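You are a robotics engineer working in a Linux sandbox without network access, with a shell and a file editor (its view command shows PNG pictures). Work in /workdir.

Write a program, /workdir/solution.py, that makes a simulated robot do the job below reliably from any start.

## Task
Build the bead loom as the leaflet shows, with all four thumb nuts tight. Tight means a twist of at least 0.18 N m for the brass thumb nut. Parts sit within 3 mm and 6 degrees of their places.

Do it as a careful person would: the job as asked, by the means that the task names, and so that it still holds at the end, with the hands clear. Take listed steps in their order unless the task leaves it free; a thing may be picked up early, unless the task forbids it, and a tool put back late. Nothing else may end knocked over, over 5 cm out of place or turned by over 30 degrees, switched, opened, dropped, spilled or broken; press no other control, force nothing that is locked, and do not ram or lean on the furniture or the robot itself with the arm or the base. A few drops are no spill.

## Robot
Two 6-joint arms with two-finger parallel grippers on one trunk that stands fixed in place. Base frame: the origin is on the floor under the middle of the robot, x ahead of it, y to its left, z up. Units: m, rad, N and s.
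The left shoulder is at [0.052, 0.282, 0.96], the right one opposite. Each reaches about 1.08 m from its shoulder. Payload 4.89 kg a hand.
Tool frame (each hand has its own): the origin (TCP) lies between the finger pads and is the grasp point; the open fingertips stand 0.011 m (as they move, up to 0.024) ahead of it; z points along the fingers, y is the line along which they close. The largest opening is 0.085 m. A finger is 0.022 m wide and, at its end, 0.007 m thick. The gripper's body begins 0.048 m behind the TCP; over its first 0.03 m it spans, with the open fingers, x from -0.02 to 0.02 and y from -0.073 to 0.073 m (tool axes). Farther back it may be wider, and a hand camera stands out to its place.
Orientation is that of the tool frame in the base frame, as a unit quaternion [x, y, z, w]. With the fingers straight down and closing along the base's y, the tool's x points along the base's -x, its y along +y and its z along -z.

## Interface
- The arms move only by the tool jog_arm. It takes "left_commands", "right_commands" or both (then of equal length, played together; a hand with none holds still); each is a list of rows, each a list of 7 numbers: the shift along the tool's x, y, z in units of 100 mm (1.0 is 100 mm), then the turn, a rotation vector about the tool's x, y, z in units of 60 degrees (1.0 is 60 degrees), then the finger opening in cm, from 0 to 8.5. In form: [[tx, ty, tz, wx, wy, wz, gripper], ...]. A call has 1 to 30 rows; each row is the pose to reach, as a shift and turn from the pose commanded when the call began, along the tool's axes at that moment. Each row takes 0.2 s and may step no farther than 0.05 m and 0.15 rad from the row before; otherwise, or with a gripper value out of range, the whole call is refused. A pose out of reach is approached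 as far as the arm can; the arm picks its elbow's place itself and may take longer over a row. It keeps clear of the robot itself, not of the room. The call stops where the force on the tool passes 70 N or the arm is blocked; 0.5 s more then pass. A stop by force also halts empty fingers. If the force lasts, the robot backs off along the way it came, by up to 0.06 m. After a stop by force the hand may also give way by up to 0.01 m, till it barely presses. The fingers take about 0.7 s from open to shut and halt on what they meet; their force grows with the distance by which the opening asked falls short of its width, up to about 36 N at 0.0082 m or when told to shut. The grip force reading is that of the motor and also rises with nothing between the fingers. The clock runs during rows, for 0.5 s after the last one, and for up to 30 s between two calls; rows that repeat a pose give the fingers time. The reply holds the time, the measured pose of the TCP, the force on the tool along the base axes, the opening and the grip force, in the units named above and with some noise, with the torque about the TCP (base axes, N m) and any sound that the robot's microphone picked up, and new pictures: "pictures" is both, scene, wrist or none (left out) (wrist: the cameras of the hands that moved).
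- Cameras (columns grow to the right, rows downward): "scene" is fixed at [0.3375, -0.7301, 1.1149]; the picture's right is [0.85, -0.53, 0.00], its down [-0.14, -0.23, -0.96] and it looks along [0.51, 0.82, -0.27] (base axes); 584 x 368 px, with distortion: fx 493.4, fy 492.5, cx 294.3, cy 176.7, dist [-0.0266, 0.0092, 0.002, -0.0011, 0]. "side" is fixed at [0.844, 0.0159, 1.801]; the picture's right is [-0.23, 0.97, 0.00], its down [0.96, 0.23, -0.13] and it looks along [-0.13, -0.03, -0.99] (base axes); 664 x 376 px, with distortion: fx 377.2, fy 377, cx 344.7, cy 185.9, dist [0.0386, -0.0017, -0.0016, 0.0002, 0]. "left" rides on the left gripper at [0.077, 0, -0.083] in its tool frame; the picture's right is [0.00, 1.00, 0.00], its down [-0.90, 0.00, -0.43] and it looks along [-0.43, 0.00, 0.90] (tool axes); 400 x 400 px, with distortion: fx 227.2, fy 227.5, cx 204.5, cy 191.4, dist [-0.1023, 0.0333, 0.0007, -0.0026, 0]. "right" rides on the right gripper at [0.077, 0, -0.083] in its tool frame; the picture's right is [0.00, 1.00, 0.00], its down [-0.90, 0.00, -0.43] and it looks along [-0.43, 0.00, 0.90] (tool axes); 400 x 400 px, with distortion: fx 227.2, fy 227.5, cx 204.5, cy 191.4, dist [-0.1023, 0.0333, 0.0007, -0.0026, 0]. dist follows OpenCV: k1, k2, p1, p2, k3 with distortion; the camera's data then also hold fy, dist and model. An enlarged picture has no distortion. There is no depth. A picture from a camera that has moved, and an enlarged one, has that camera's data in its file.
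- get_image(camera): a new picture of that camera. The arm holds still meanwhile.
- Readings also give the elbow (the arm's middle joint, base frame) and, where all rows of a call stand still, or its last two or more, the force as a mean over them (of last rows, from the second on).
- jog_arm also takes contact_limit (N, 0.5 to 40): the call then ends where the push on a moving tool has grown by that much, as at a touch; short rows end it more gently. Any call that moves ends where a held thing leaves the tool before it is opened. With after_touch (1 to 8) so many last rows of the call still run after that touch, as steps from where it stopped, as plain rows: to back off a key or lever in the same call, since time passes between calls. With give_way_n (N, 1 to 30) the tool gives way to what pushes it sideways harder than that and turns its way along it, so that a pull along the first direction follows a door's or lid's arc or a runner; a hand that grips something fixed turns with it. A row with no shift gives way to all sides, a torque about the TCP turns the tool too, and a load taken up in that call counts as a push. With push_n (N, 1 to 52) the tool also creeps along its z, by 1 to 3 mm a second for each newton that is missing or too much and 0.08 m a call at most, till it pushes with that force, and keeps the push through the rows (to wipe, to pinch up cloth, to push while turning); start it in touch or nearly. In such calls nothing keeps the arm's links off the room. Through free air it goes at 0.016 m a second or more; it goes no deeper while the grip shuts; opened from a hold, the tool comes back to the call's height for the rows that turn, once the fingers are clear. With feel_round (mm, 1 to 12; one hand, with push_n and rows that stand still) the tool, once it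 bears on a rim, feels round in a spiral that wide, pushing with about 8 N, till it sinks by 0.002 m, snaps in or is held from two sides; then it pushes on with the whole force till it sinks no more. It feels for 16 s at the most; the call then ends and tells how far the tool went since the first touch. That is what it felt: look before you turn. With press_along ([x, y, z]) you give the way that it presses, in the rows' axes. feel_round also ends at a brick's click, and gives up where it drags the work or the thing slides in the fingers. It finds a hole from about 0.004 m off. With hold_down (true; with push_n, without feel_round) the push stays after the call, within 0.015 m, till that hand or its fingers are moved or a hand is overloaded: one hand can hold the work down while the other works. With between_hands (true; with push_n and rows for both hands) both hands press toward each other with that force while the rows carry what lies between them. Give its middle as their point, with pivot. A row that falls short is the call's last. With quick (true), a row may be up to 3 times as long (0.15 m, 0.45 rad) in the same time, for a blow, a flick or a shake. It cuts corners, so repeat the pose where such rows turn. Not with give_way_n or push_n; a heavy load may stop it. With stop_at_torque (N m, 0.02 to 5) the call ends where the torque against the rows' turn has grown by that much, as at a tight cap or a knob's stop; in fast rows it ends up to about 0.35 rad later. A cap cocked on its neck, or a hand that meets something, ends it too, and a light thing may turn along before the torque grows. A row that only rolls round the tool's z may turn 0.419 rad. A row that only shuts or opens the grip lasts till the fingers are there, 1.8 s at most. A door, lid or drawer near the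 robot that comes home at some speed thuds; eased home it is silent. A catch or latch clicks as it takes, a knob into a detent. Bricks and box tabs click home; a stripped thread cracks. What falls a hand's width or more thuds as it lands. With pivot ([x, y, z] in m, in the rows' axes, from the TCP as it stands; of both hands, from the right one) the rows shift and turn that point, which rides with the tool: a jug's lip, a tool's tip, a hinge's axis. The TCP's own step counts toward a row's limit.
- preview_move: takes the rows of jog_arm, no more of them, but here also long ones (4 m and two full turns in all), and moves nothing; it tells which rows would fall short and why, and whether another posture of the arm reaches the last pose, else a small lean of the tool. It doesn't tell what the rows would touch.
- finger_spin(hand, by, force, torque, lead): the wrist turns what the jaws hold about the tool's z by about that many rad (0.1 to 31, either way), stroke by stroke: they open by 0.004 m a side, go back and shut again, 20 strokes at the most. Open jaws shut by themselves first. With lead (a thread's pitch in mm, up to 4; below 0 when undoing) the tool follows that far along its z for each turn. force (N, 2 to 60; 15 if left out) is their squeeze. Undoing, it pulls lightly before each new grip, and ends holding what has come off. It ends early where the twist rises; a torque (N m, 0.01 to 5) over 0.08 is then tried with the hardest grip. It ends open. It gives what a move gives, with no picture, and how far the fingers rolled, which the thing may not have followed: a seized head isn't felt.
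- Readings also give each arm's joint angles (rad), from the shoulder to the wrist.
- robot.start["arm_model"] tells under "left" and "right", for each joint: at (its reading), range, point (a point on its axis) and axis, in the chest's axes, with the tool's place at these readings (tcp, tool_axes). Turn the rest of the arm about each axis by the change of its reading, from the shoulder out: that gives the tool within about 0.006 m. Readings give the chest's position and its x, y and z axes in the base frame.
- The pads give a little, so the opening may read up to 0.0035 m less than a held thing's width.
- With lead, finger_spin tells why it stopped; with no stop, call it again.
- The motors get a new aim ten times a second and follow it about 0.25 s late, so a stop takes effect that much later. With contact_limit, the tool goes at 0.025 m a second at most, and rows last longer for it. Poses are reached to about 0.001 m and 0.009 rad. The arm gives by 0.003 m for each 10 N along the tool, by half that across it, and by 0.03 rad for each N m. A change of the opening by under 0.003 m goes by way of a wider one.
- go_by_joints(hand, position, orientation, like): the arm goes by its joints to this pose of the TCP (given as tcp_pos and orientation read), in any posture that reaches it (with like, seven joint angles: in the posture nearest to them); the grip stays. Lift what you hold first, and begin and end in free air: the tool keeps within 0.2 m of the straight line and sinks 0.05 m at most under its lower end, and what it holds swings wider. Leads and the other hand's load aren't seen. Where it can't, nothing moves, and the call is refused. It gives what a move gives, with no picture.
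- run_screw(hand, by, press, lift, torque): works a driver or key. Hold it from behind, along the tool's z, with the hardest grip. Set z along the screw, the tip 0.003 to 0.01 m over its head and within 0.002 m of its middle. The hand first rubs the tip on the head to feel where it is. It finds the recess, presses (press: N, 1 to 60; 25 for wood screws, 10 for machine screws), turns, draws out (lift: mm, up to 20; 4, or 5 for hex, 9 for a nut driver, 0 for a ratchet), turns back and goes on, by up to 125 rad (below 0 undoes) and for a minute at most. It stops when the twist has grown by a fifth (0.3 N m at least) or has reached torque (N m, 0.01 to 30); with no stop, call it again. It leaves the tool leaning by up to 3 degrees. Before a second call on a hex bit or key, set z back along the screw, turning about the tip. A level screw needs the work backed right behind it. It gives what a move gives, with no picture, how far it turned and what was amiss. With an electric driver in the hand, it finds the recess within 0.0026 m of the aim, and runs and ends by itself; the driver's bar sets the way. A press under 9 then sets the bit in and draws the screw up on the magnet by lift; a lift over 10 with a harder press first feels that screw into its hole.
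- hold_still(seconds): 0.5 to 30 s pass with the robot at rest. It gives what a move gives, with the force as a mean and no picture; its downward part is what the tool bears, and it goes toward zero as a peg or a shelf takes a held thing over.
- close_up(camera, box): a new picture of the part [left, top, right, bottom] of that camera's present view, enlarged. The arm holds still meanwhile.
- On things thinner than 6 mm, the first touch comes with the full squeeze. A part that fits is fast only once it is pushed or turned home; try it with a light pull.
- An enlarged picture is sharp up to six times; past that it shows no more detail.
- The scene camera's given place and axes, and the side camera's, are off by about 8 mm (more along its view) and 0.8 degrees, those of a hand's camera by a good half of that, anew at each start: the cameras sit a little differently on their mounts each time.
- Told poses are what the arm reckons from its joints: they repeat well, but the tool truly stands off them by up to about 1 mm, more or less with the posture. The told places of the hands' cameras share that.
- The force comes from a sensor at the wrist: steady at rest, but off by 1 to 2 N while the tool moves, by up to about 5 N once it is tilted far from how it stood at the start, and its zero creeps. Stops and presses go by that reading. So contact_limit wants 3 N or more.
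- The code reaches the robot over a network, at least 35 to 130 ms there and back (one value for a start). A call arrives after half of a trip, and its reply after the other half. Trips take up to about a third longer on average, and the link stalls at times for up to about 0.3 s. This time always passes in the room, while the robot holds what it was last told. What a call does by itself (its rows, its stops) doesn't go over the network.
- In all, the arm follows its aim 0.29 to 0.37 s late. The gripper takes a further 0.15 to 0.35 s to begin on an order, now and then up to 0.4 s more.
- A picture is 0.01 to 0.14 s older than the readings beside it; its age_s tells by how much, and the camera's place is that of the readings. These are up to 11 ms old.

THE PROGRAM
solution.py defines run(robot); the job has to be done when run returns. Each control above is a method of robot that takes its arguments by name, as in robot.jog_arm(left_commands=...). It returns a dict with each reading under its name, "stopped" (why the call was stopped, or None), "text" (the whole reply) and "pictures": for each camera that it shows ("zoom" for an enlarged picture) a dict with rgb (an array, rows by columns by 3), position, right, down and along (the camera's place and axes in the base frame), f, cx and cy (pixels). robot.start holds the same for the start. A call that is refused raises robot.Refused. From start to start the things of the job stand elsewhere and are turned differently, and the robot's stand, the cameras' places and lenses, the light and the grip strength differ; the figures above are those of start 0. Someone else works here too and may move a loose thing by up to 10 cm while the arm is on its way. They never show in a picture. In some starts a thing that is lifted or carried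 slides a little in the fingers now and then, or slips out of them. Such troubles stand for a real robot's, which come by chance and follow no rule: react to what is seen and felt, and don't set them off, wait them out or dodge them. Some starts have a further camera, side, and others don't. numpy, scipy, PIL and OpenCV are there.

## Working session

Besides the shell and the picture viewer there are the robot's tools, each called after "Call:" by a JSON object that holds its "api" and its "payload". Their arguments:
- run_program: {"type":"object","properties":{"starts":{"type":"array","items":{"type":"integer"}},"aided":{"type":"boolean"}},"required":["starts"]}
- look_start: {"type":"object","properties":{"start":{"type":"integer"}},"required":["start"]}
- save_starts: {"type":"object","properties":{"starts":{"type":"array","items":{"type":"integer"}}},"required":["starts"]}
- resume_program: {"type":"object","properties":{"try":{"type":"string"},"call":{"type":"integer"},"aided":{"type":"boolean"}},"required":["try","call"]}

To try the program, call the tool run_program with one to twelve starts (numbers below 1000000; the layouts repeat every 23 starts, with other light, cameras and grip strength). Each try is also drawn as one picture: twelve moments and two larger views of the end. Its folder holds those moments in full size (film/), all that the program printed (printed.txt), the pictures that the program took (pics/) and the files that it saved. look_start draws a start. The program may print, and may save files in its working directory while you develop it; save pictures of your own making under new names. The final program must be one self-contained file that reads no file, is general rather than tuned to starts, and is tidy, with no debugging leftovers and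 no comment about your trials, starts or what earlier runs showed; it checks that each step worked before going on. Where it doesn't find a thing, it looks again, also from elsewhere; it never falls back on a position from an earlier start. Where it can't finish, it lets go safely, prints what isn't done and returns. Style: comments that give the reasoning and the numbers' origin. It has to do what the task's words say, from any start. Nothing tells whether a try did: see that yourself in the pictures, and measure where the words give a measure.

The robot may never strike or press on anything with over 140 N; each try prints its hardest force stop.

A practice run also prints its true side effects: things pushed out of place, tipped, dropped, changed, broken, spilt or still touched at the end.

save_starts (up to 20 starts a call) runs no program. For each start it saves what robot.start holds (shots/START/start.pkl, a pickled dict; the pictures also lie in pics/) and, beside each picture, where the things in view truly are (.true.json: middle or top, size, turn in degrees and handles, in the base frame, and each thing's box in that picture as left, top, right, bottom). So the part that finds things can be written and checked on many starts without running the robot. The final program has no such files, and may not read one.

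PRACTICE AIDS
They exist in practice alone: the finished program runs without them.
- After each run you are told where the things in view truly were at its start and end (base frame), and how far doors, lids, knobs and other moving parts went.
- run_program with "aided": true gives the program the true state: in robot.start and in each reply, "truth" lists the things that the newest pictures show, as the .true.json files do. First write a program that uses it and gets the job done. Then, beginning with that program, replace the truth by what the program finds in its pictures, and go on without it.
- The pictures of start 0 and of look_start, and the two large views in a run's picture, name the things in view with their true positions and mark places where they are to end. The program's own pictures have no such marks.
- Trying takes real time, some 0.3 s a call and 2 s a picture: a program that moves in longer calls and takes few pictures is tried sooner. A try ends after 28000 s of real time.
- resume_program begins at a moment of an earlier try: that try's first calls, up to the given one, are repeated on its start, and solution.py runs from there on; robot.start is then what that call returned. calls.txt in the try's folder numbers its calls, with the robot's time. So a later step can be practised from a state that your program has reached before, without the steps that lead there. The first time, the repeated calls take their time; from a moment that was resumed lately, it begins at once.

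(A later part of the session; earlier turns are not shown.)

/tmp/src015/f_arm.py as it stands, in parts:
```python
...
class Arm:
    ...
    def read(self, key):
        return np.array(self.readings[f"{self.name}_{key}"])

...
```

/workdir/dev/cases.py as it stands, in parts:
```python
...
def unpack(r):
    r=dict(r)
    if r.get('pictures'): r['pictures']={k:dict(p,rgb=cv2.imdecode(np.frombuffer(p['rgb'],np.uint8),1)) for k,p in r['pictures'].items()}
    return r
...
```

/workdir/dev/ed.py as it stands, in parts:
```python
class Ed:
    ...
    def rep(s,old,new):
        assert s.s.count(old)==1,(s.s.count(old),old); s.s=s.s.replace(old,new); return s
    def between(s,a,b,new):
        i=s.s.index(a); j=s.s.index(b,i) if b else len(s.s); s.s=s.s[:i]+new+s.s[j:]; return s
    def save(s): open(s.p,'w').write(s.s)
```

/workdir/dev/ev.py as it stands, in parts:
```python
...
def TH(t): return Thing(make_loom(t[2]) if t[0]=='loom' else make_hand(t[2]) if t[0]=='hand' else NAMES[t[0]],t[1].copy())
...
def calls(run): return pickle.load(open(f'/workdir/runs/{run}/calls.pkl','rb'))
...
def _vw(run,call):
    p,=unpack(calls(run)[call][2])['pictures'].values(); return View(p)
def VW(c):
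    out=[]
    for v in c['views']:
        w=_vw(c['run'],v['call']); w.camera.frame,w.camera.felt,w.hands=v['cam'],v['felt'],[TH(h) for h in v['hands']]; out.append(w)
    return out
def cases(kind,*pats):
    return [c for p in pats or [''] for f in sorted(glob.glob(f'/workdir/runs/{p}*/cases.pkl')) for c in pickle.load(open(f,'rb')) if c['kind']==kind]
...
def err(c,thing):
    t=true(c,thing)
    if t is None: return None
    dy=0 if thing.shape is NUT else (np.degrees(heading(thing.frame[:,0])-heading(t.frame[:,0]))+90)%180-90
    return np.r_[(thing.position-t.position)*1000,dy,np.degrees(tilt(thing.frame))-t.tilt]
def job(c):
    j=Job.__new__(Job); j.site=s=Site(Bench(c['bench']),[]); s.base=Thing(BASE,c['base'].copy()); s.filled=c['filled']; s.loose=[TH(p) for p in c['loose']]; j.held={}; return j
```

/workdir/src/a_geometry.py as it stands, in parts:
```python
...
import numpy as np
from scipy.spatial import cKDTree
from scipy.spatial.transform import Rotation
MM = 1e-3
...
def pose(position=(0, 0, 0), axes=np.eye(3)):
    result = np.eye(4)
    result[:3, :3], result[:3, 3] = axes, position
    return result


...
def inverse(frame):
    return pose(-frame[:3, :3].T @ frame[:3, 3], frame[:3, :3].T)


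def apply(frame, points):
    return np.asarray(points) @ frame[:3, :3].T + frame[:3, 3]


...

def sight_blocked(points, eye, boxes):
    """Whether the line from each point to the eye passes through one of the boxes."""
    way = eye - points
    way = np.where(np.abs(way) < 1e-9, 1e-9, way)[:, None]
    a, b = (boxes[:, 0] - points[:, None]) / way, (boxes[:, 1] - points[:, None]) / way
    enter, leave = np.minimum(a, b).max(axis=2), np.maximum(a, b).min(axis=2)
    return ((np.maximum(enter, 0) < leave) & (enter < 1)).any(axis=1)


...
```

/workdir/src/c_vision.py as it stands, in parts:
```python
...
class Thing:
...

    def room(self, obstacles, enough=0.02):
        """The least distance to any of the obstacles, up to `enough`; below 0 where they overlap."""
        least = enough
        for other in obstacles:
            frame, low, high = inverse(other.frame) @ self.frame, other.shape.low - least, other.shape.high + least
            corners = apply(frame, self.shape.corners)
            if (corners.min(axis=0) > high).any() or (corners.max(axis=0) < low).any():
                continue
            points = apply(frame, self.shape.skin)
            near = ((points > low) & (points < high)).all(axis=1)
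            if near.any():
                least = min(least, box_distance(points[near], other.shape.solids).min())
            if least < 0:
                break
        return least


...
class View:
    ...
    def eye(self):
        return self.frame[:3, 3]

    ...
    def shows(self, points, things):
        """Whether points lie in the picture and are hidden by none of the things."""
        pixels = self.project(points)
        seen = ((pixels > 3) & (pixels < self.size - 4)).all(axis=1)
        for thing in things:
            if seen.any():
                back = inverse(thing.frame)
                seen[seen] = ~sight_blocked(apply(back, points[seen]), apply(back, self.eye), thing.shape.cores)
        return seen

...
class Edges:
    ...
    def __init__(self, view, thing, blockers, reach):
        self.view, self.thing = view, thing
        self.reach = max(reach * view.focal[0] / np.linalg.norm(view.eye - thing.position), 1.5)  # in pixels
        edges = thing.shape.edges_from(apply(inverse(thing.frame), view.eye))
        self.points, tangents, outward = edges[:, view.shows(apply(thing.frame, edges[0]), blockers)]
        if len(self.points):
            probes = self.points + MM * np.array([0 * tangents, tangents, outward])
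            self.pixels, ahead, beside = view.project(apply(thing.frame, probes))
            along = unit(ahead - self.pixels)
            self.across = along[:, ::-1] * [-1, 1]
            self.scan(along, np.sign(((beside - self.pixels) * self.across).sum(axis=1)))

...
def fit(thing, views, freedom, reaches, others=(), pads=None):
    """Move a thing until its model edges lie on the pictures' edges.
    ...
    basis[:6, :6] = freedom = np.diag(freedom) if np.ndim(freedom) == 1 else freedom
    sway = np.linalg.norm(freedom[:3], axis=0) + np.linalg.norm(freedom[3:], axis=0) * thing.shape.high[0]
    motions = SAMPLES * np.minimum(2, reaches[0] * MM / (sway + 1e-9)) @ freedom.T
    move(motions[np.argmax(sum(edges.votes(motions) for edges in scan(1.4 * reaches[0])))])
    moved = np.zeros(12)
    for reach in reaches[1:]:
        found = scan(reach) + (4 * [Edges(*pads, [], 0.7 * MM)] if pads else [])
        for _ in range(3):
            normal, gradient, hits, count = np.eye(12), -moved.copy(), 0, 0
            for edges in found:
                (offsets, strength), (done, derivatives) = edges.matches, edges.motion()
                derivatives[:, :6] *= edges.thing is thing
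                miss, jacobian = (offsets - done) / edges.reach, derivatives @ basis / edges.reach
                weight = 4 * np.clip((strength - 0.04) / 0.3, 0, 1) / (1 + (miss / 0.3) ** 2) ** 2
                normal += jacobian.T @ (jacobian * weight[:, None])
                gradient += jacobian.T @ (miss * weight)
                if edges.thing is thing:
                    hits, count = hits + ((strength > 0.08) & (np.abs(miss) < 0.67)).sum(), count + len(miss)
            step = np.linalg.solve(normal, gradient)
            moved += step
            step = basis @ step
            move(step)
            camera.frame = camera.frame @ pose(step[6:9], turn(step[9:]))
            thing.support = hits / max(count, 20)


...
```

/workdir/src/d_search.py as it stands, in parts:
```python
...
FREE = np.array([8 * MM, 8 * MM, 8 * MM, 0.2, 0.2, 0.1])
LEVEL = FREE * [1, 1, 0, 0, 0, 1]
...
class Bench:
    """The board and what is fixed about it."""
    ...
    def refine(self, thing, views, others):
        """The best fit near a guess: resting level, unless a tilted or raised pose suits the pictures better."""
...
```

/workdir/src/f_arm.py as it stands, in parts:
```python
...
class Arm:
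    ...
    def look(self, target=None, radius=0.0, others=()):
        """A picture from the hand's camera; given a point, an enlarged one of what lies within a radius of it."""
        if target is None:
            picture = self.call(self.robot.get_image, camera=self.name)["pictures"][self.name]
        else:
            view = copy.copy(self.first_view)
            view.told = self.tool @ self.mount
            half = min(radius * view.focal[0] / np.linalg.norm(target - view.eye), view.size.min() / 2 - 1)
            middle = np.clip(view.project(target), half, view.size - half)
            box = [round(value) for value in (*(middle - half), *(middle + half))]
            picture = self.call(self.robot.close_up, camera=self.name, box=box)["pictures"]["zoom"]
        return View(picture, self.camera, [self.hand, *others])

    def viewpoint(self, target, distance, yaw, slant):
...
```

View /workdir/dev/v.png

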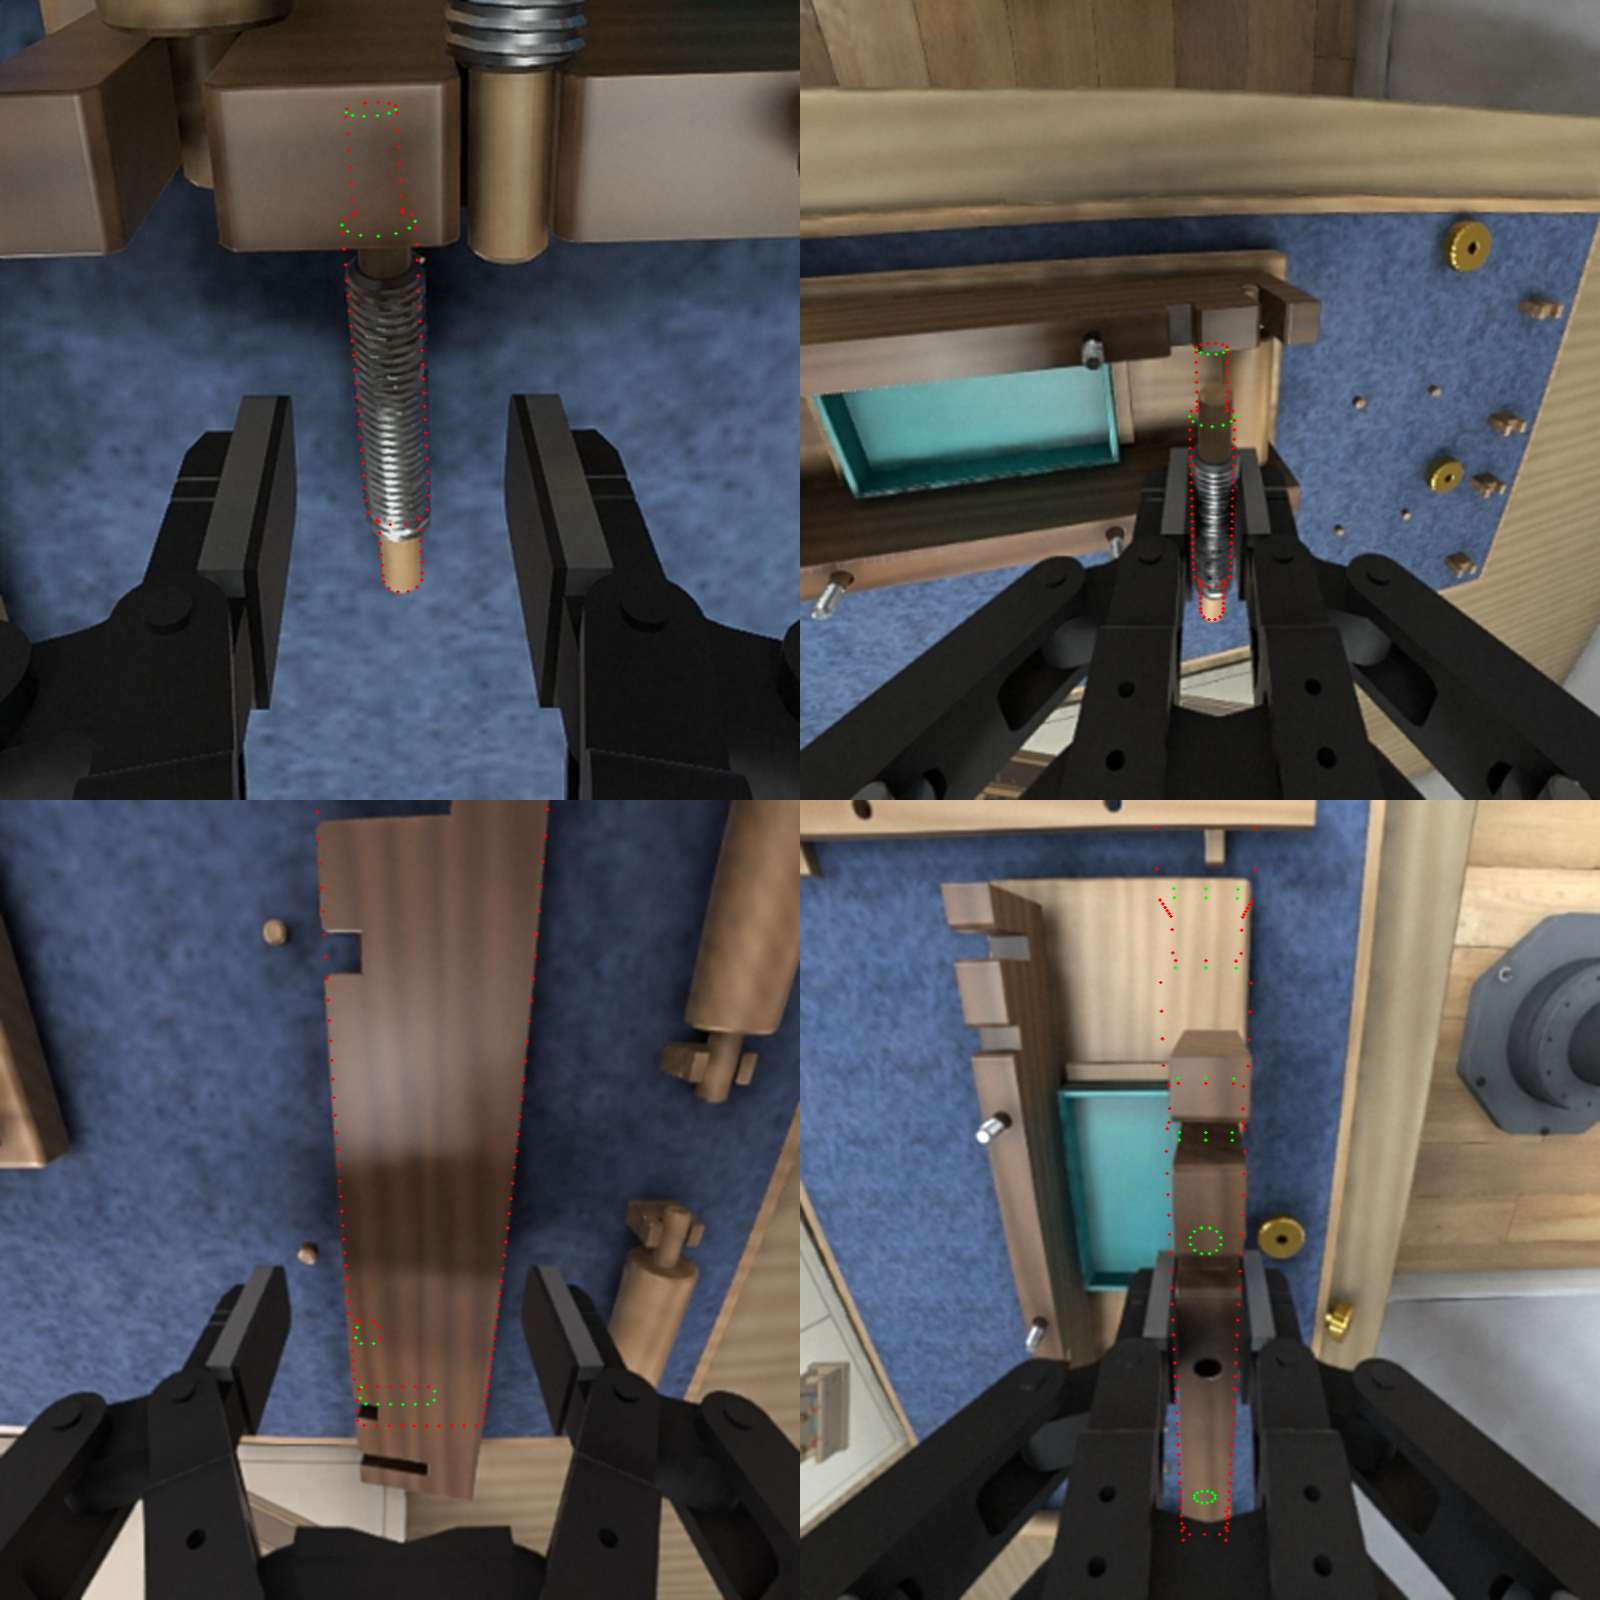

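```bash
cd /workdir/dev; sed -n '112,129p' ../runs/016_start13/log.txt | cut -c1-190; sed -n '640,642p' ../runs/016_start13/log.txt | cut -c1-190; grep -n "stop_at_torque" ../runs/016_start{3,7,13}/log.txt | grep STOP | cut -c1-190
```

```text
> move_base T[755.9 102.6 750.8]/89.9/0.0
  > relocate [left nut@[755.1  90.4 757.8] yaw -1.4 tilt 0.0 s=0.85 err [ 1.1 -0.6  0.8] true yaw -126.0 tilt 0 cost 0.00 lean 0.00]
    > fetch [left nut@[755.1  90.4 757.8] yaw -1.4 tilt 0.0 s=0.85 err [ 1.1 -0.6  0.8] true yaw -126.0 tilt 0 cost 0.00 lean 0.00]
      #63 t=135.5 L 10rows  [754.9  90.1 806.9] F [-0.3  0.   0.1] Tz 0.000 w 41.6 j -0.01 
      > sight left nut@[755.1  90.4 757.8] yaw -1.4 tilt 0.0 s=0.85 err [ 1.1 -0.6  0.8] true yaw -126.0 tilt 0
        #64 t=None close_up {'camera': 'left', 'box': [143, 153, 261, 272]}
      < sight = T[754.3  90.9 757.8]/7.4/0.0 err [ 0.3 -0.1  0.8] true yaw -126.0 tilt 0
      #65 t=136.8 L 2rows  [754.5  90.6 791.4] F [-0.2  0.1  0.2] Tz 0.000 w 41.6 j -0.02 
      > take [left nut@[754.3  90.9 757.8] yaw 7.4 tilt 0.0 s=0.85 err [ 0.3 -0.1  0.8] true yaw -126.0 tilt 0 cost 0.00 lean 0.00] T[754.3  90.9 779.3]/163.6/0.0
        #66 t=138.4 L 4rows {'contact_limit': 4} [754.4  90.7 779.3] F [ 0.2  0.2 -0.2] Tz -0.010 w 41.6 j -0.02 
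        #67 t=140.4 L 1rows  [754.5  90.9 779.7] F [-0.4 -0.2  0.9] Tz -0.010 w 25.6 j -0.02 
      #68 t=141.7 L 3rows  [754.6  90.9 791.4] F [ 0.  -0.1 -0.3] Tz 0.000 w 25.6 j -0.02 
    < fetch = True 
    > set_down left T[721.3 344.6 779.3]/179.9/0.0
      #69 t=145.0 L 13rows  [723.6 330.2 877.2] F [-0.4 -0.7  0.3] Tz 0.000 w 0.0 j -0.09 STOP stopped in row 13 (left hand): the held thing left the tool; the comma
      !! the left arm was stopped (stopped in row 13 (left hand): the held thing left the tool; the commanded pose is now the measured one)
    !! the left arm was stopped (stopped in row 13 (left hand): the held thing left the tool; the commanded pose is now the measured one)
  !! the left arm was stopped (stopped in row 13 (left hand): the held thing left the tool; the commanded pose is now the measured one)
> start_nut [left nut@[771.2 316.7 757.8] yaw -4.1 tilt 0.0 s=0.92 err [  0.2   0.7 -11.2] true yaw 96.0 tilt 1 cost 0.00 lean 0.00] 9
  #343 t=684.5 L 27rows  [774.  288.7 877.1] F [ 0.5 -0.2  0.2] Tz -0.010 w 0.0 j 0.36 STOP stopped in row 9 (left hand): the held thing left the tool; the comman
  !! the left arm was stopped (stopped in row 9 (left hand): the held thing left the tool; the commanded pose is now the measured one)
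../runs/016_start3/log.txt:433:    #235 t=459.1 R 15rows {'stop_at_torque': 0.12} [845.3 -25.3 854.6] F [0.1 0.  0.4] Tz -0.240 w 25.2 j 1.06 STOP stopped in row 12 (right hand): the torque 
../runs/016_start3/log.txt:435:    #237 t=464.6 R 30rows {'stop_at_torque': 0.27} [846.4 -25.9 855.1] F [0.3 0.8 0. ] Tz -0.260 w 26.0 j -2.80 STOP stopped in row 4 (right hand): the torque 
../runs/016_start3/log.txt:522:    #295 t=598.1 L 15rows {'stop_at_torque': 0.12} [846.7  73.3 856.1] F [ 0.1 -1.7 -0.8] Tz -0.010 w 25.2 j -0.88 STOP stopped in row 12 (left hand): the torq
../runs/016_start3/log.txt:524:    #297 t=607.2 L 30rows {'stop_at_torque': 0.27} [846.6  73.2 856.3] F [-0.1 -1.2 -0.9] Tz -0.160 w 25.2 j 2.47 STOP stopped in row 13 (left hand): the torqu
../runs/016_start3/log.txt:610:    #356 t=736.9 R 15rows {'stop_at_torque': 0.12} [767.2 -25.1 854.9] F [-2.1  0.3  0.7] Tz -0.070 w 25.2 j 0.72 STOP stopped in row 12 (right hand): the torq
../runs/016_start3/log.txt:612:    #358 t=744.8 R 30rows {'stop_at_torque': 0.27} [768.  -25.8 855.3] F [-0.1  0.   0.8] Tz -0.140 w 25.2 j -2.49 STOP stopped in row 13 (right hand): the tor
../runs/016_start3/log.txt:719:    #438 t=911.5 L 15rows {'stop_at_torque': 0.12} [770.2  77.6 856.2] F [ 0.3 -3.7 -0.3] Tz -0.030 w 25.2 j -0.98 STOP stopped in row 13 (left hand): the torq
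../runs/016_start3/log.txt:721:    #440 t=920.6 L 30rows {'stop_at_torque': 0.27} [770.   78.  855.3] F [-0.1 -0.7  0.3] Tz -0.130 w 25.2 j 2.32 STOP stopped in row 16 (left hand): the torqu
../runs/016_start7/log.txt:624:    #342 t=686.5 L 15rows {'stop_at_torque': 0.12} [853.8  49.3 853.7] F [-0.5  0.6  0.5] Tz -0.120 w 25.2 j -1.11 STOP stopped in row 13 (left hand): the torq
../runs/016_start7/log.txt:626:    #344 t=691.8 L 30rows {'stop_at_torque': 0.27} [854.   49.6 853.9] F [-0.9 -0.1  1. ] Tz -0.200 w 25.9 j 2.83 STOP stopped in row 4 (left hand): the torque
../runs/016_start7/log.txt:735:    #415 t=849.7 R 15rows {'stop_at_torque': 0.12} [850.8 -55.6 854.4] F [0.1 0.1 0.7] Tz -0.200 w 25.2 j 1.15 STOP stopped in row 13 (right hand): the torque 
../runs/016_start7/log.txt:737:    #417 t=854.7 R 30rows {'stop_at_torque': 0.27} [850.6 -55.3 854.3] F [-1.5 -0.2  0.8] Tz -0.190 w 25.6 j -2.88 STOP stopped in row 4 (right hand): the torq
../runs/016_start7/log.txt:822:    #475 t=988.9 L 15rows {'stop_at_torque': 0.12} [775.4  46.3 854.3] F [ 0.2 -2.3  0.9] Tz 0.010 w 25.6 j -0.83 STOP stopped in row 12 (left hand): the torqu
../runs/016_start7/log.txt:824:    #477 t=999.7 L 30rows {'stop_at_torque': 0.27} [775.   47.4 854.4] F [0.4 0.3 0.6] Tz -0.130 w 25.2 j 2.30 STOP stopped in row 18 (left hand): the torque g
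../runs/016_start7/log.txt:891:    #521 t=1111.1 R 15rows {'stop_at_torque': 0.12} [771.4 -55.2 854.9] F [1.4 1.8 0.4] Tz -0.040 w 25.2 j -0.85 STOP stopped in row 8 (right hand): the torque
../runs/016_start7/log.txt:893:    #523 t=1118.9 R 30rows {'stop_at_torque': 0.27} [771.7 -56.  854.3] F [0.  0.2 0.7] Tz -0.170 w 25.2 j -2.47 STOP stopped in row 13 (right hand): the torqu
../runs/016_start13/log.txt:713:    #391 t=798.7 L 15rows {'stop_at_torque': 0.12} [797.9  49.7 854.9] F [-0.8 -0.2  0.2] Tz -0.070 w 25.3 j -0.28 STOP stopped in row 11 (left hand): the tor
../runs/016_start13/log.txt:715:    #393 t=807.6 L 30rows {'stop_at_torque': 0.27} [797.4  50.1 855.1] F [-0.1  0.7  0. ] Tz -0.030 w 25.3 j 2.44 STOP stopped in row 14 (left hand): the torq
../runs/016_start13/log.txt:757:    #421 t=889.4 L 15rows {'stop_at_torque': 0.12} [799.2 149.8 855.6] F [0.1 0.7 1. ] Tz -0.050 w 25.3 j -0.88 STOP stopped in row 12 (left hand): the torque
../runs/016_start13/log.txt:759:    #423 t=899.3 L 30rows {'stop_at_torque': 0.27} [799.2 149.3 855. ] F [-0.1  0.4  0. ] Tz -0.150 w 25.3 j 2.32 STOP stopped in row 16 (left hand): the torq
../runs/016_start13/log.txt:801:    #451 t=978.0 L 15rows {'stop_at_torque': 0.12} [718.1  49.9 856.8] F [-0.2  0.6 -0.1] Tz -0.150 w 25.3 j -2.37 STOP stopped in row 15 (left hand): the tor
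../runs/016_start13/log.txt:803:    #453 t=985.2 L 30rows {'stop_at_torque': 0.27} [717.9  49.4 854.5] F [ 0.1 -0.1 -0.3] Tz -0.240 w 25.3 j 2.74 STOP stopped in row 6 (left hand): the torqu
../runs/016_start13/log.txt:847:    #483 t=1076.2 R 15rows {'stop_at_torque': 0.12} [721.8 151.7 854.9] F [-0.3  1.3 -0.5] Tz -0.220 w 25.3 j 1.22 STOP stopped in row 13 (right hand): the to
../runs/016_start13/log.txt:849:    #485 t=1081.7 R 30rows {'stop_at_torque': 0.27} [722.2 151.9 855.6] F [-0.2  1.3 -0.7] Tz -0.150 w 25.3 j -2.83 STOP stopped in row 4 (right hand): the to
```

```bash
cd /workdir/dev; for s in 3 7 9 13; do echo == $s; grep -h "wiggle\|> insert" ../runs/016_start$s/log.txt | awk '{printf "%s ", ($2=="insert"? "\n"$4" "$NF : "w")}' | cut -c1-60 | tr '\n' ';'; echo; done; awk '/start_nut/{c++} c==2' ../runs/016_start13/log.txt | cut -c1-200 | head -36
```

```text
== 3
;dish@[678.6 0 ;side@[811.3 1 w ;side@[810.9 2 w ;roller@[886.1 3 ;roller@[751.1 4 ;coil 5 w ;coil 6 ;rail@[ 7 ;rail@[ 8 w w ;
== 7
;dish@[790. 0 ;side@[860.5 1 ;side@[860.3 1 ;side@[854. 2 w w w w w w ;side@[729.8 2 w ;roller@[934.2 4 ;roller@[799.3 3 ;coil 6 ;coil 5 ;rail@[ 7 w w ;rail@[ 8 w ;
== 9
;dish@[730.7 0 ;side@[860. 1 ;side@[781. 2 w ;roller@[935. 3 ;roller@[799. 4 ;coil 5 w w w w w w ;coil 5 ;coil 6 w w w w w w ;
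== 13
;dish@[912.9 0 ;side@[792.7 1 w ;side@[980.8 2 w ;roller@[935.4 3 ;roller@[800.3 4 ;coil 5 w w w ;coil 6 w w w w w w ;coil 6 ;rail@[ 7 w w ;rail@[860.2 8 w ;
> start_nut [left nut@[721.7 343.9 757.8] yaw -0.6 tilt 0.0 s=0.91 err [ -0.3  -0.1 -11.2] true yaw -109.0 tilt 1 cost 0.00 lean 0.00] 9
  #374 t=741.2 L 27rows  [797.4  50.3 890.9] F [ 0.5  0.7 -0.4] Tz -0.010 w 26.0 j 2.85 
  > align left T[-50. -40.  83.]/0.0/0.0
    #375 t=None get_image {'camera': 'left'}
    #376 t=None close_up {'camera': 'left', 'box': [131, 169, 271, 309]}
    > see_held left . = nut@[797.3  49.3 869.6] yaw 145.4 tilt 0.1 s=0.87 err [ 0.3 -1.7  0.6] true yaw 29.0 tilt 1 
    > refit_loom . . = 0.9418 base@[757.2 100.1 750.8] yaw 89.4 tilt 0.0 s=0.79 err [ 0.2 -0.9  0.8] true yaw 89.0 tilt 0
  < align = T[796.7  50.7 855.1]/-34.1/0.0 
  #377 t=742.7 L 2rows  [797.   50.7 866.7] F [-0.1  0.  -0.6] Tz 0.000 w 26.0 j 2.85 
  #378 t=745.3 L 10rows {'contact_limit': 4} [797.2  50.4 861.6] F [ 0.1 -0.4  0.5] Tz 0.010 w 26.0 j 2.85 STOP stopped in row 10 (left hand): the force on the tool changed by as muc
  > screw left 9 0.0065
    #379 t=749.1 L 15rows {'stop_at_torque': 0.12} [796.9  50.4 860.5] F [-0.1  0.6  2.8] Tz 0.040 w 26.0 j -2.85 
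    #380 t=753.4 L 15rows  [797.5  49.6 859.7] F [0.  0.  0.1] Tz 0.010 w 35.2 j 2.85 
    #381 t=757.5 L 15rows {'stop_at_torque': 0.12} [796.7  50.4 858.7] F [-3.   2.6  0.4] Tz 0.030 w 25.3 j -2.85 
    #382 t=761.7 L 15rows  [797.8  50.  858.6] F [0.7 0.  0.2] Tz -0.030 w 34.8 j 2.85 
    #383 t=765.8 L 15rows {'stop_at_torque': 0.12} [798.2  50.1 857.8] F [1.4 2.4 0.3] Tz 0.020 w 25.3 j -2.85 
    #384 t=770.2 L 15rows  [797.4  49.6 858. ] F [-0.1 -0.2  0.3] Tz 0.000 w 34.8 j 2.85 
    #385 t=774.3 L 15rows {'stop_at_torque': 0.12} [797.6  50.  857.3] F [-0.5  0.9  0.2] Tz 0.030 w 25.3 j -2.85 
    #386 t=778.5 L 15rows  [797.6  49.6 856.6] F [ 0.3  0.  -0.2] Tz -0.010 w 34.8 j 2.85 
    #387 t=783.1 L 15rows {'stop_at_torque': 0.12} [797.8  50.  855.7] F [0.4 0.6 0.1] Tz 0.030 w 25.6 j -2.85 
    #388 t=787.2 L 15rows  [797.8  49.7 856.2] F [ 0.2 -0.1  0.1] Tz 0.010 w 34.8 j 2.85 
    #389 t=791.4 L 15rows {'stop_at_torque': 0.12} [797.9  49.9 855.2] F [0.5 0.9 0.2] Tz 0.020 w 26.0 j -2.85 
    #390 t=795.6 L 15rows  [797.9  49.6 855.2] F [-0.4  0.  -0.1] Tz 0.020 w 35.2 j 2.85 
    #391 t=798.7 L 15rows {'stop_at_torque': 0.12} [797.9  49.7 854.9] F [-0.8 -0.2  0.2] Tz -0.070 w 25.3 j -0.28 STOP stopped in row 11 (left hand): the torque grew by the amount asked; th
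    #392 t=801.6 L 9rows  [797.2  49.9 855. ] F [ 0.3 -0.3 -0.1] Tz 0.010 w 34.8 j 2.88 
    #393 t=807.6 L 30rows {'stop_at_torque': 0.27} [797.4  50.1 855.1] F [-0.1  0.7  0. ] Tz -0.030 w 25.3 j 2.44 STOP stopped in row 14 (left hand): the torque grew by the amount asked; th
    #394 t=809.0 L 1rows  [797.5  50.1 855.1] F [-0.2 -0.2  0.1] Tz 0.000 w 35.2 j 2.44 
    #395 t=810.3 L 2rows  [797.   50.  880.2] F [0.3 0.2 0.1] Tz -0.010 w 35.2 j 2.44 
    #396 t=None get_image {'camera': 'left'}
    > refit_loom . = 0.8754 base@[758.2  99.6 750.8] yaw 89.7 tilt 0.0 s=0.79 err [ 0.2 -0.4  0.8] true yaw 90.0 tilt 0
    > nut_height left 9
      #397 t=None close_up {'camera': 'left', 'box': [140, 154, 262, 276]}
    < nut_height = 0.0007 
> fetch [left nut@[771.  314.2 757.8] yaw 5.7 tilt 0.0 s=0.93 err [ 1.  -0.8  0.8] true yaw 69.0 tilt 0 cost 0.00 lean 0.00]
  #398 t=816.2 L 23rows  [770.5 314.6 806.6] F [ 0.1 -0.8  0.7] Tz 0.020 w 42.4 j 0.06 
  > sight left nut@[771.  314.2 757.8] yaw 5.7 tilt 0.0 s=0.93 err [ 1.  -0.8  0.8] true yaw 69.0 tilt 0
```

```bash
cd /workdir/dev; python3 - <<'E'
from ed import Ed
Ed('a_geometry.py').rep('from scipy.spatial import cKDTree','from scipy.optimize import linprog\nfrom scipy.spatial import cKDTree').between('def sight_blocked',None,'''def first_hit(starts, ends, boxes):
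    """The share of each line from start to end that is free before it meets one of the boxes."""
    way = ends - starts
    way = np.where(np.abs(way) < 1e-9, 1e-9, way)[:, None]
    a, b = (boxes[:, 0] - starts[:, None]) / way, (boxes[:, 1] - starts[:, None]) / way
    enter, leave = np.maximum(np.minimum(a, b).max(axis=2), 0), np.maximum(a, b).min(axis=2)
    return np.where(enter < leave, enter, 1).min(axis=1, initial=1)
''').save()
Ed('c_vision.py').rep('''                back = inverse(thing.frame)
                seen[seen] = ~sight_blocked(apply(back, points[seen]), apply(back, self.eye), thing.shape.cores)
''','''                back = inverse(thing.frame)
                seen[seen] = first_hit(apply(back, points[seen]), apply(back, self.eye), thing.shape.cores) == 1
''').rep('''    def room(self''','''    def top(self, points):
        """Height of the thing's top at each point of a plan; 0 beside it."""
        feet, back = points * [1, 1, 0], inverse(self.frame)
        return 1 - first_hit(apply(back, feet + Z), apply(back, feet), self.shape.solids)

    def room(self''').rep('''        if len(self.points):
            probes =''','''        self.lengthwise = np.abs(tangents[:, 0]) > 0.99
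        if len(self.points):
            probes =''').rep('''            normal, gradient, hits, count = np.eye(12), -moved.copy(), 0, 0
''','''            normal, gradient, hits, count = np.eye(12), -moved.copy(), np.zeros(2), np.zeros(2)
''').rep('''                    hits, count = hits + ((strength > 0.08) & (np.abs(miss) < 0.67)).sum(), count + len(miss)
''','''                    hits += np.bincount(edges.lengthwise, (strength > 0.08) & (np.abs(miss) < 0.67), 2)
                    count += np.bincount(edges.lengthwise, minlength=2)
''').rep('''            thing.support = hits / max(count, 20)
''','''            # Long edges match wherever the part is along its length, so the others must agree by themselves.
            overall = hits.sum() / max(count.sum(), 20)
            thing.support = min(overall, (hits[0] + 8 * overall) / (count[0] + 8))
            thing.dbg = (overall, hits[0] / max(count[0], 1), count[0])
''').save()
Ed('f_arm.py').rep('''        return View(picture, self.camera, [self.hand, *others])
''','''        view = View(picture, self.camera, [self.hand, *others])
        view.told = self.tool @ self.mount  # the picture's own pose strays from the tool's by 3 mm as the wrist rolls
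        return view
''').save()
E
head -3 ../src/d_search.py; head -5 ../src/b_parts.py; tail -3 ../src/a_geometry.py
cat > ev.py.new <<'E'
E
python3 - <<'E'
s=open('/workdir/dev/ev.py').read()
s=s.replace('''    p,=unpack(calls(run)[call][2])['pictures'].values(); return View(p)''','''    C=calls(run); p,=unpack(C[call][2])['pictures'].values(); v=View(p); name=C[call][1]['camera']
    tool=lambda r:pose(r[name+'_tcp_pos'],Rotation.from_quat(r[name+'_orientation']).as_matrix())
    last=[r for m,a,r in C[:call] if not isinstance(r,str) and name+'_tcp_pos' in r][-1]
    v.told=tool(last)@inverse(tool(C[0][2]))@View(unpack(C[0][2])['pictures'][name]).told
    return v''')
open('/workdir/dev/ev.py','w').write(s)
E
rm ev.py.new
cat > ev9.py <<'E'
# supports (overall / cross) of the fits in all saved cases
from ev import *
import collections
R=collections.defaultdict(list)
def rec(k,c,t):
    e=err(c,t); R[k].append((t.support,*t.dbg,np.linalg.norm(e[:3]) if e is not None else -1,c['run'][-2:],c['n']))
for c in cases('see_held',*sys.argv[1:]):
    v,=VW(c); T=[]
    for freedom, reaches in (((2, 0.7, 0.3, 0, 2, 8), (3, 1.5, 1, 0.6)), ((8, 0.7, 8, 0, 150, 8), (10, 4, 2, 1, 0.6))):
        p=TH(c['thing']); fit(p,[v],np.kron(np.eye(2),c['tool'][:3,:3])*freedom*MM,reaches,[TH(o) for o in c['others']]); T.append(p)
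    rec('held '+p.shape.name,c,T[bool(T[1].support>T[0].support+0.12)])
for c in cases('refine',*sys.argv[1:]):
    t=TH(c['thing']); V=VW(c); r=Bench(c['bench']).refine(t,V,[TH(o) for o in c['others']])
    fit(r,V,FREE*0,(1,0.8),[TH(o) for o in c['others']]); rec('sight '+t.shape.name,c,r)
for c in cases('refit_loom',*sys.argv[1:]):
    j=job(c); t=j.site.loom; V=VW(c); fit(t, V, LEVEL / 2, (5, 1.5, 1, 0.6), [*[TH(o) for o in c['others']], *j.site.loose]); rec('loom%d'%min(len(V),2),c,t)
for k,v in sorted(R.items()):
    v.sort(); print(k,len(v),'median %.2f err %.1f'%(np.median([x[0] for x in v]),np.median([x[4] for x in v])),' | '.join('%.2f (%.2f %.2f n%d) e%.1f %s#%d'%x for x in v[:5]))
    print('      worst err',' | '.join('%.2f (%.2f %.2f n%d) e%.1f %s#%d'%x for x in sorted(v,key=lambda x:-x[4])[:4]))
E
python3 ev9.py 016
```

```text
# ---------------------------------------------------------------- finding things


# All sizes are in mm, measured in enlarged pictures of the kit and in the leaflet's plan view.
STUDS = [(x, y) for y in (-40, 40) for x in (-50, 50)]
PLATE, STUD_TOP, SIDE_HEIGHT, RAIL_HEIGHT, NUT_HEIGHT = 17, 83.2, 50, 9, 14
    a, b = (boxes[:, 0] - starts[:, None]) / way, (boxes[:, 1] - starts[:, None]) / way
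    enter, leave = np.maximum(np.minimum(a, b).max(axis=2), 0), np.maximum(a, b).min(axis=2)
    return np.where(enter < leave, enter, 1).min(axis=1, initial=1)Traceback (most recent call last):
  File "/workdir/dev/ev9.py", line 2, in <module>
    from ev import *
  File "/workdir/dev/ev.py", line 2, in <module>
    from common import *
  File "/workdir/dev/common.py", line 3, in <module>
    for f in sorted(glob.glob('/workdir/src/[a-h]_*.py')): exec(compile(open(f).read(),f,'exec'))
                                                           ~~~~^^^^^^^^^^^^^^^^^^^^^^^^^^^^^^^^^^
  File "/workdir/src/b_parts.py", line 117, in <module>
    BOARD, BASE, DISH, SIDE, RAIL, NUT = make_board(), make_base(), make_dish(), make_side(), make_rail(), make_nut()
                                         ~~~~~~~~~~^^
  File "/workdir/src/b_parts.py", line 11, in make_board
    shape = Shape("board", "felt", 12)
            ^^^^^
NameError: name 'Shape' is not defined
```

```bash
cd /workdir; ls; wc -l src/* solution.py; cat dev/build.sh; tail -30 src/a_geometry.py; grep -n "part models" -A3 solution.py | head
```

```text
__pycache__
dev
pics
runs
shots
solution.py
src
start0
    87 src/a_geometry.py
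   190 src/b_parts.py
   262 src/c_vision.py
   200 src/d_search.py
   175 src/f_arm.py
   241 src/g_plan.py
   482 src/h_job.py
  1806 solution.py
  3443 total
#!/bin/bash
# build.sh [extra files]: concatenates the sources (and development extras) into solution.py
cd /workdir; cat src/*.py "$@" > solution.py; python3 -m py_compile solution.py

def heading(vector):
    return float(np.arctan2(vector[1], vector[0]))


def turn_between(a, b):
    """The shortest turn that takes direction a to direction b."""
    return turn(unit(np.cross(a, b)) * angle_between(a, b))


def gap(frame, other):
    """Distance and angle between two poses."""
    step = inverse(frame) @ other
    return np.linalg.norm(step[:3, 3]), np.linalg.norm(turn_vector(step))


def box_distance(points, boxes):
    """Distance of each point from the nearest of some (low, high) boxes; below 0 inside."""
    outside = np.maximum(boxes[:, 0] - points[:, None], points[:, None] - boxes[:, 1])
    distance = np.linalg.norm(np.maximum(outside, 0), axis=2) + np.minimum(outside.max(axis=2), 0)
    return distance.min(axis=1)


def first_hit(starts, ends, boxes):
    """The share of each line from start to end that is free before it meets one of the boxes."""
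    way = ends - starts
    way = np.where(np.abs(way) < 1e-9, 1e-9, way)[:, None]
    a, b = (boxes[:, 0] - starts[:, None]) / way, (boxes[:, 1] - starts[:, None]) / way
    enter, leave = np.maximum(np.minimum(a, b).max(axis=2), 0), np.maximum(a, b).min(axis=2)
    return np.where(enter < leave, enter, 1).min(axis=1, initial=1)
89:# ---------------------------------------------------------------- part models
90-class Shape:
91-    """A part as solid boxes (for sight and clearance) and as edges (for fitting to pictures).
92-
```

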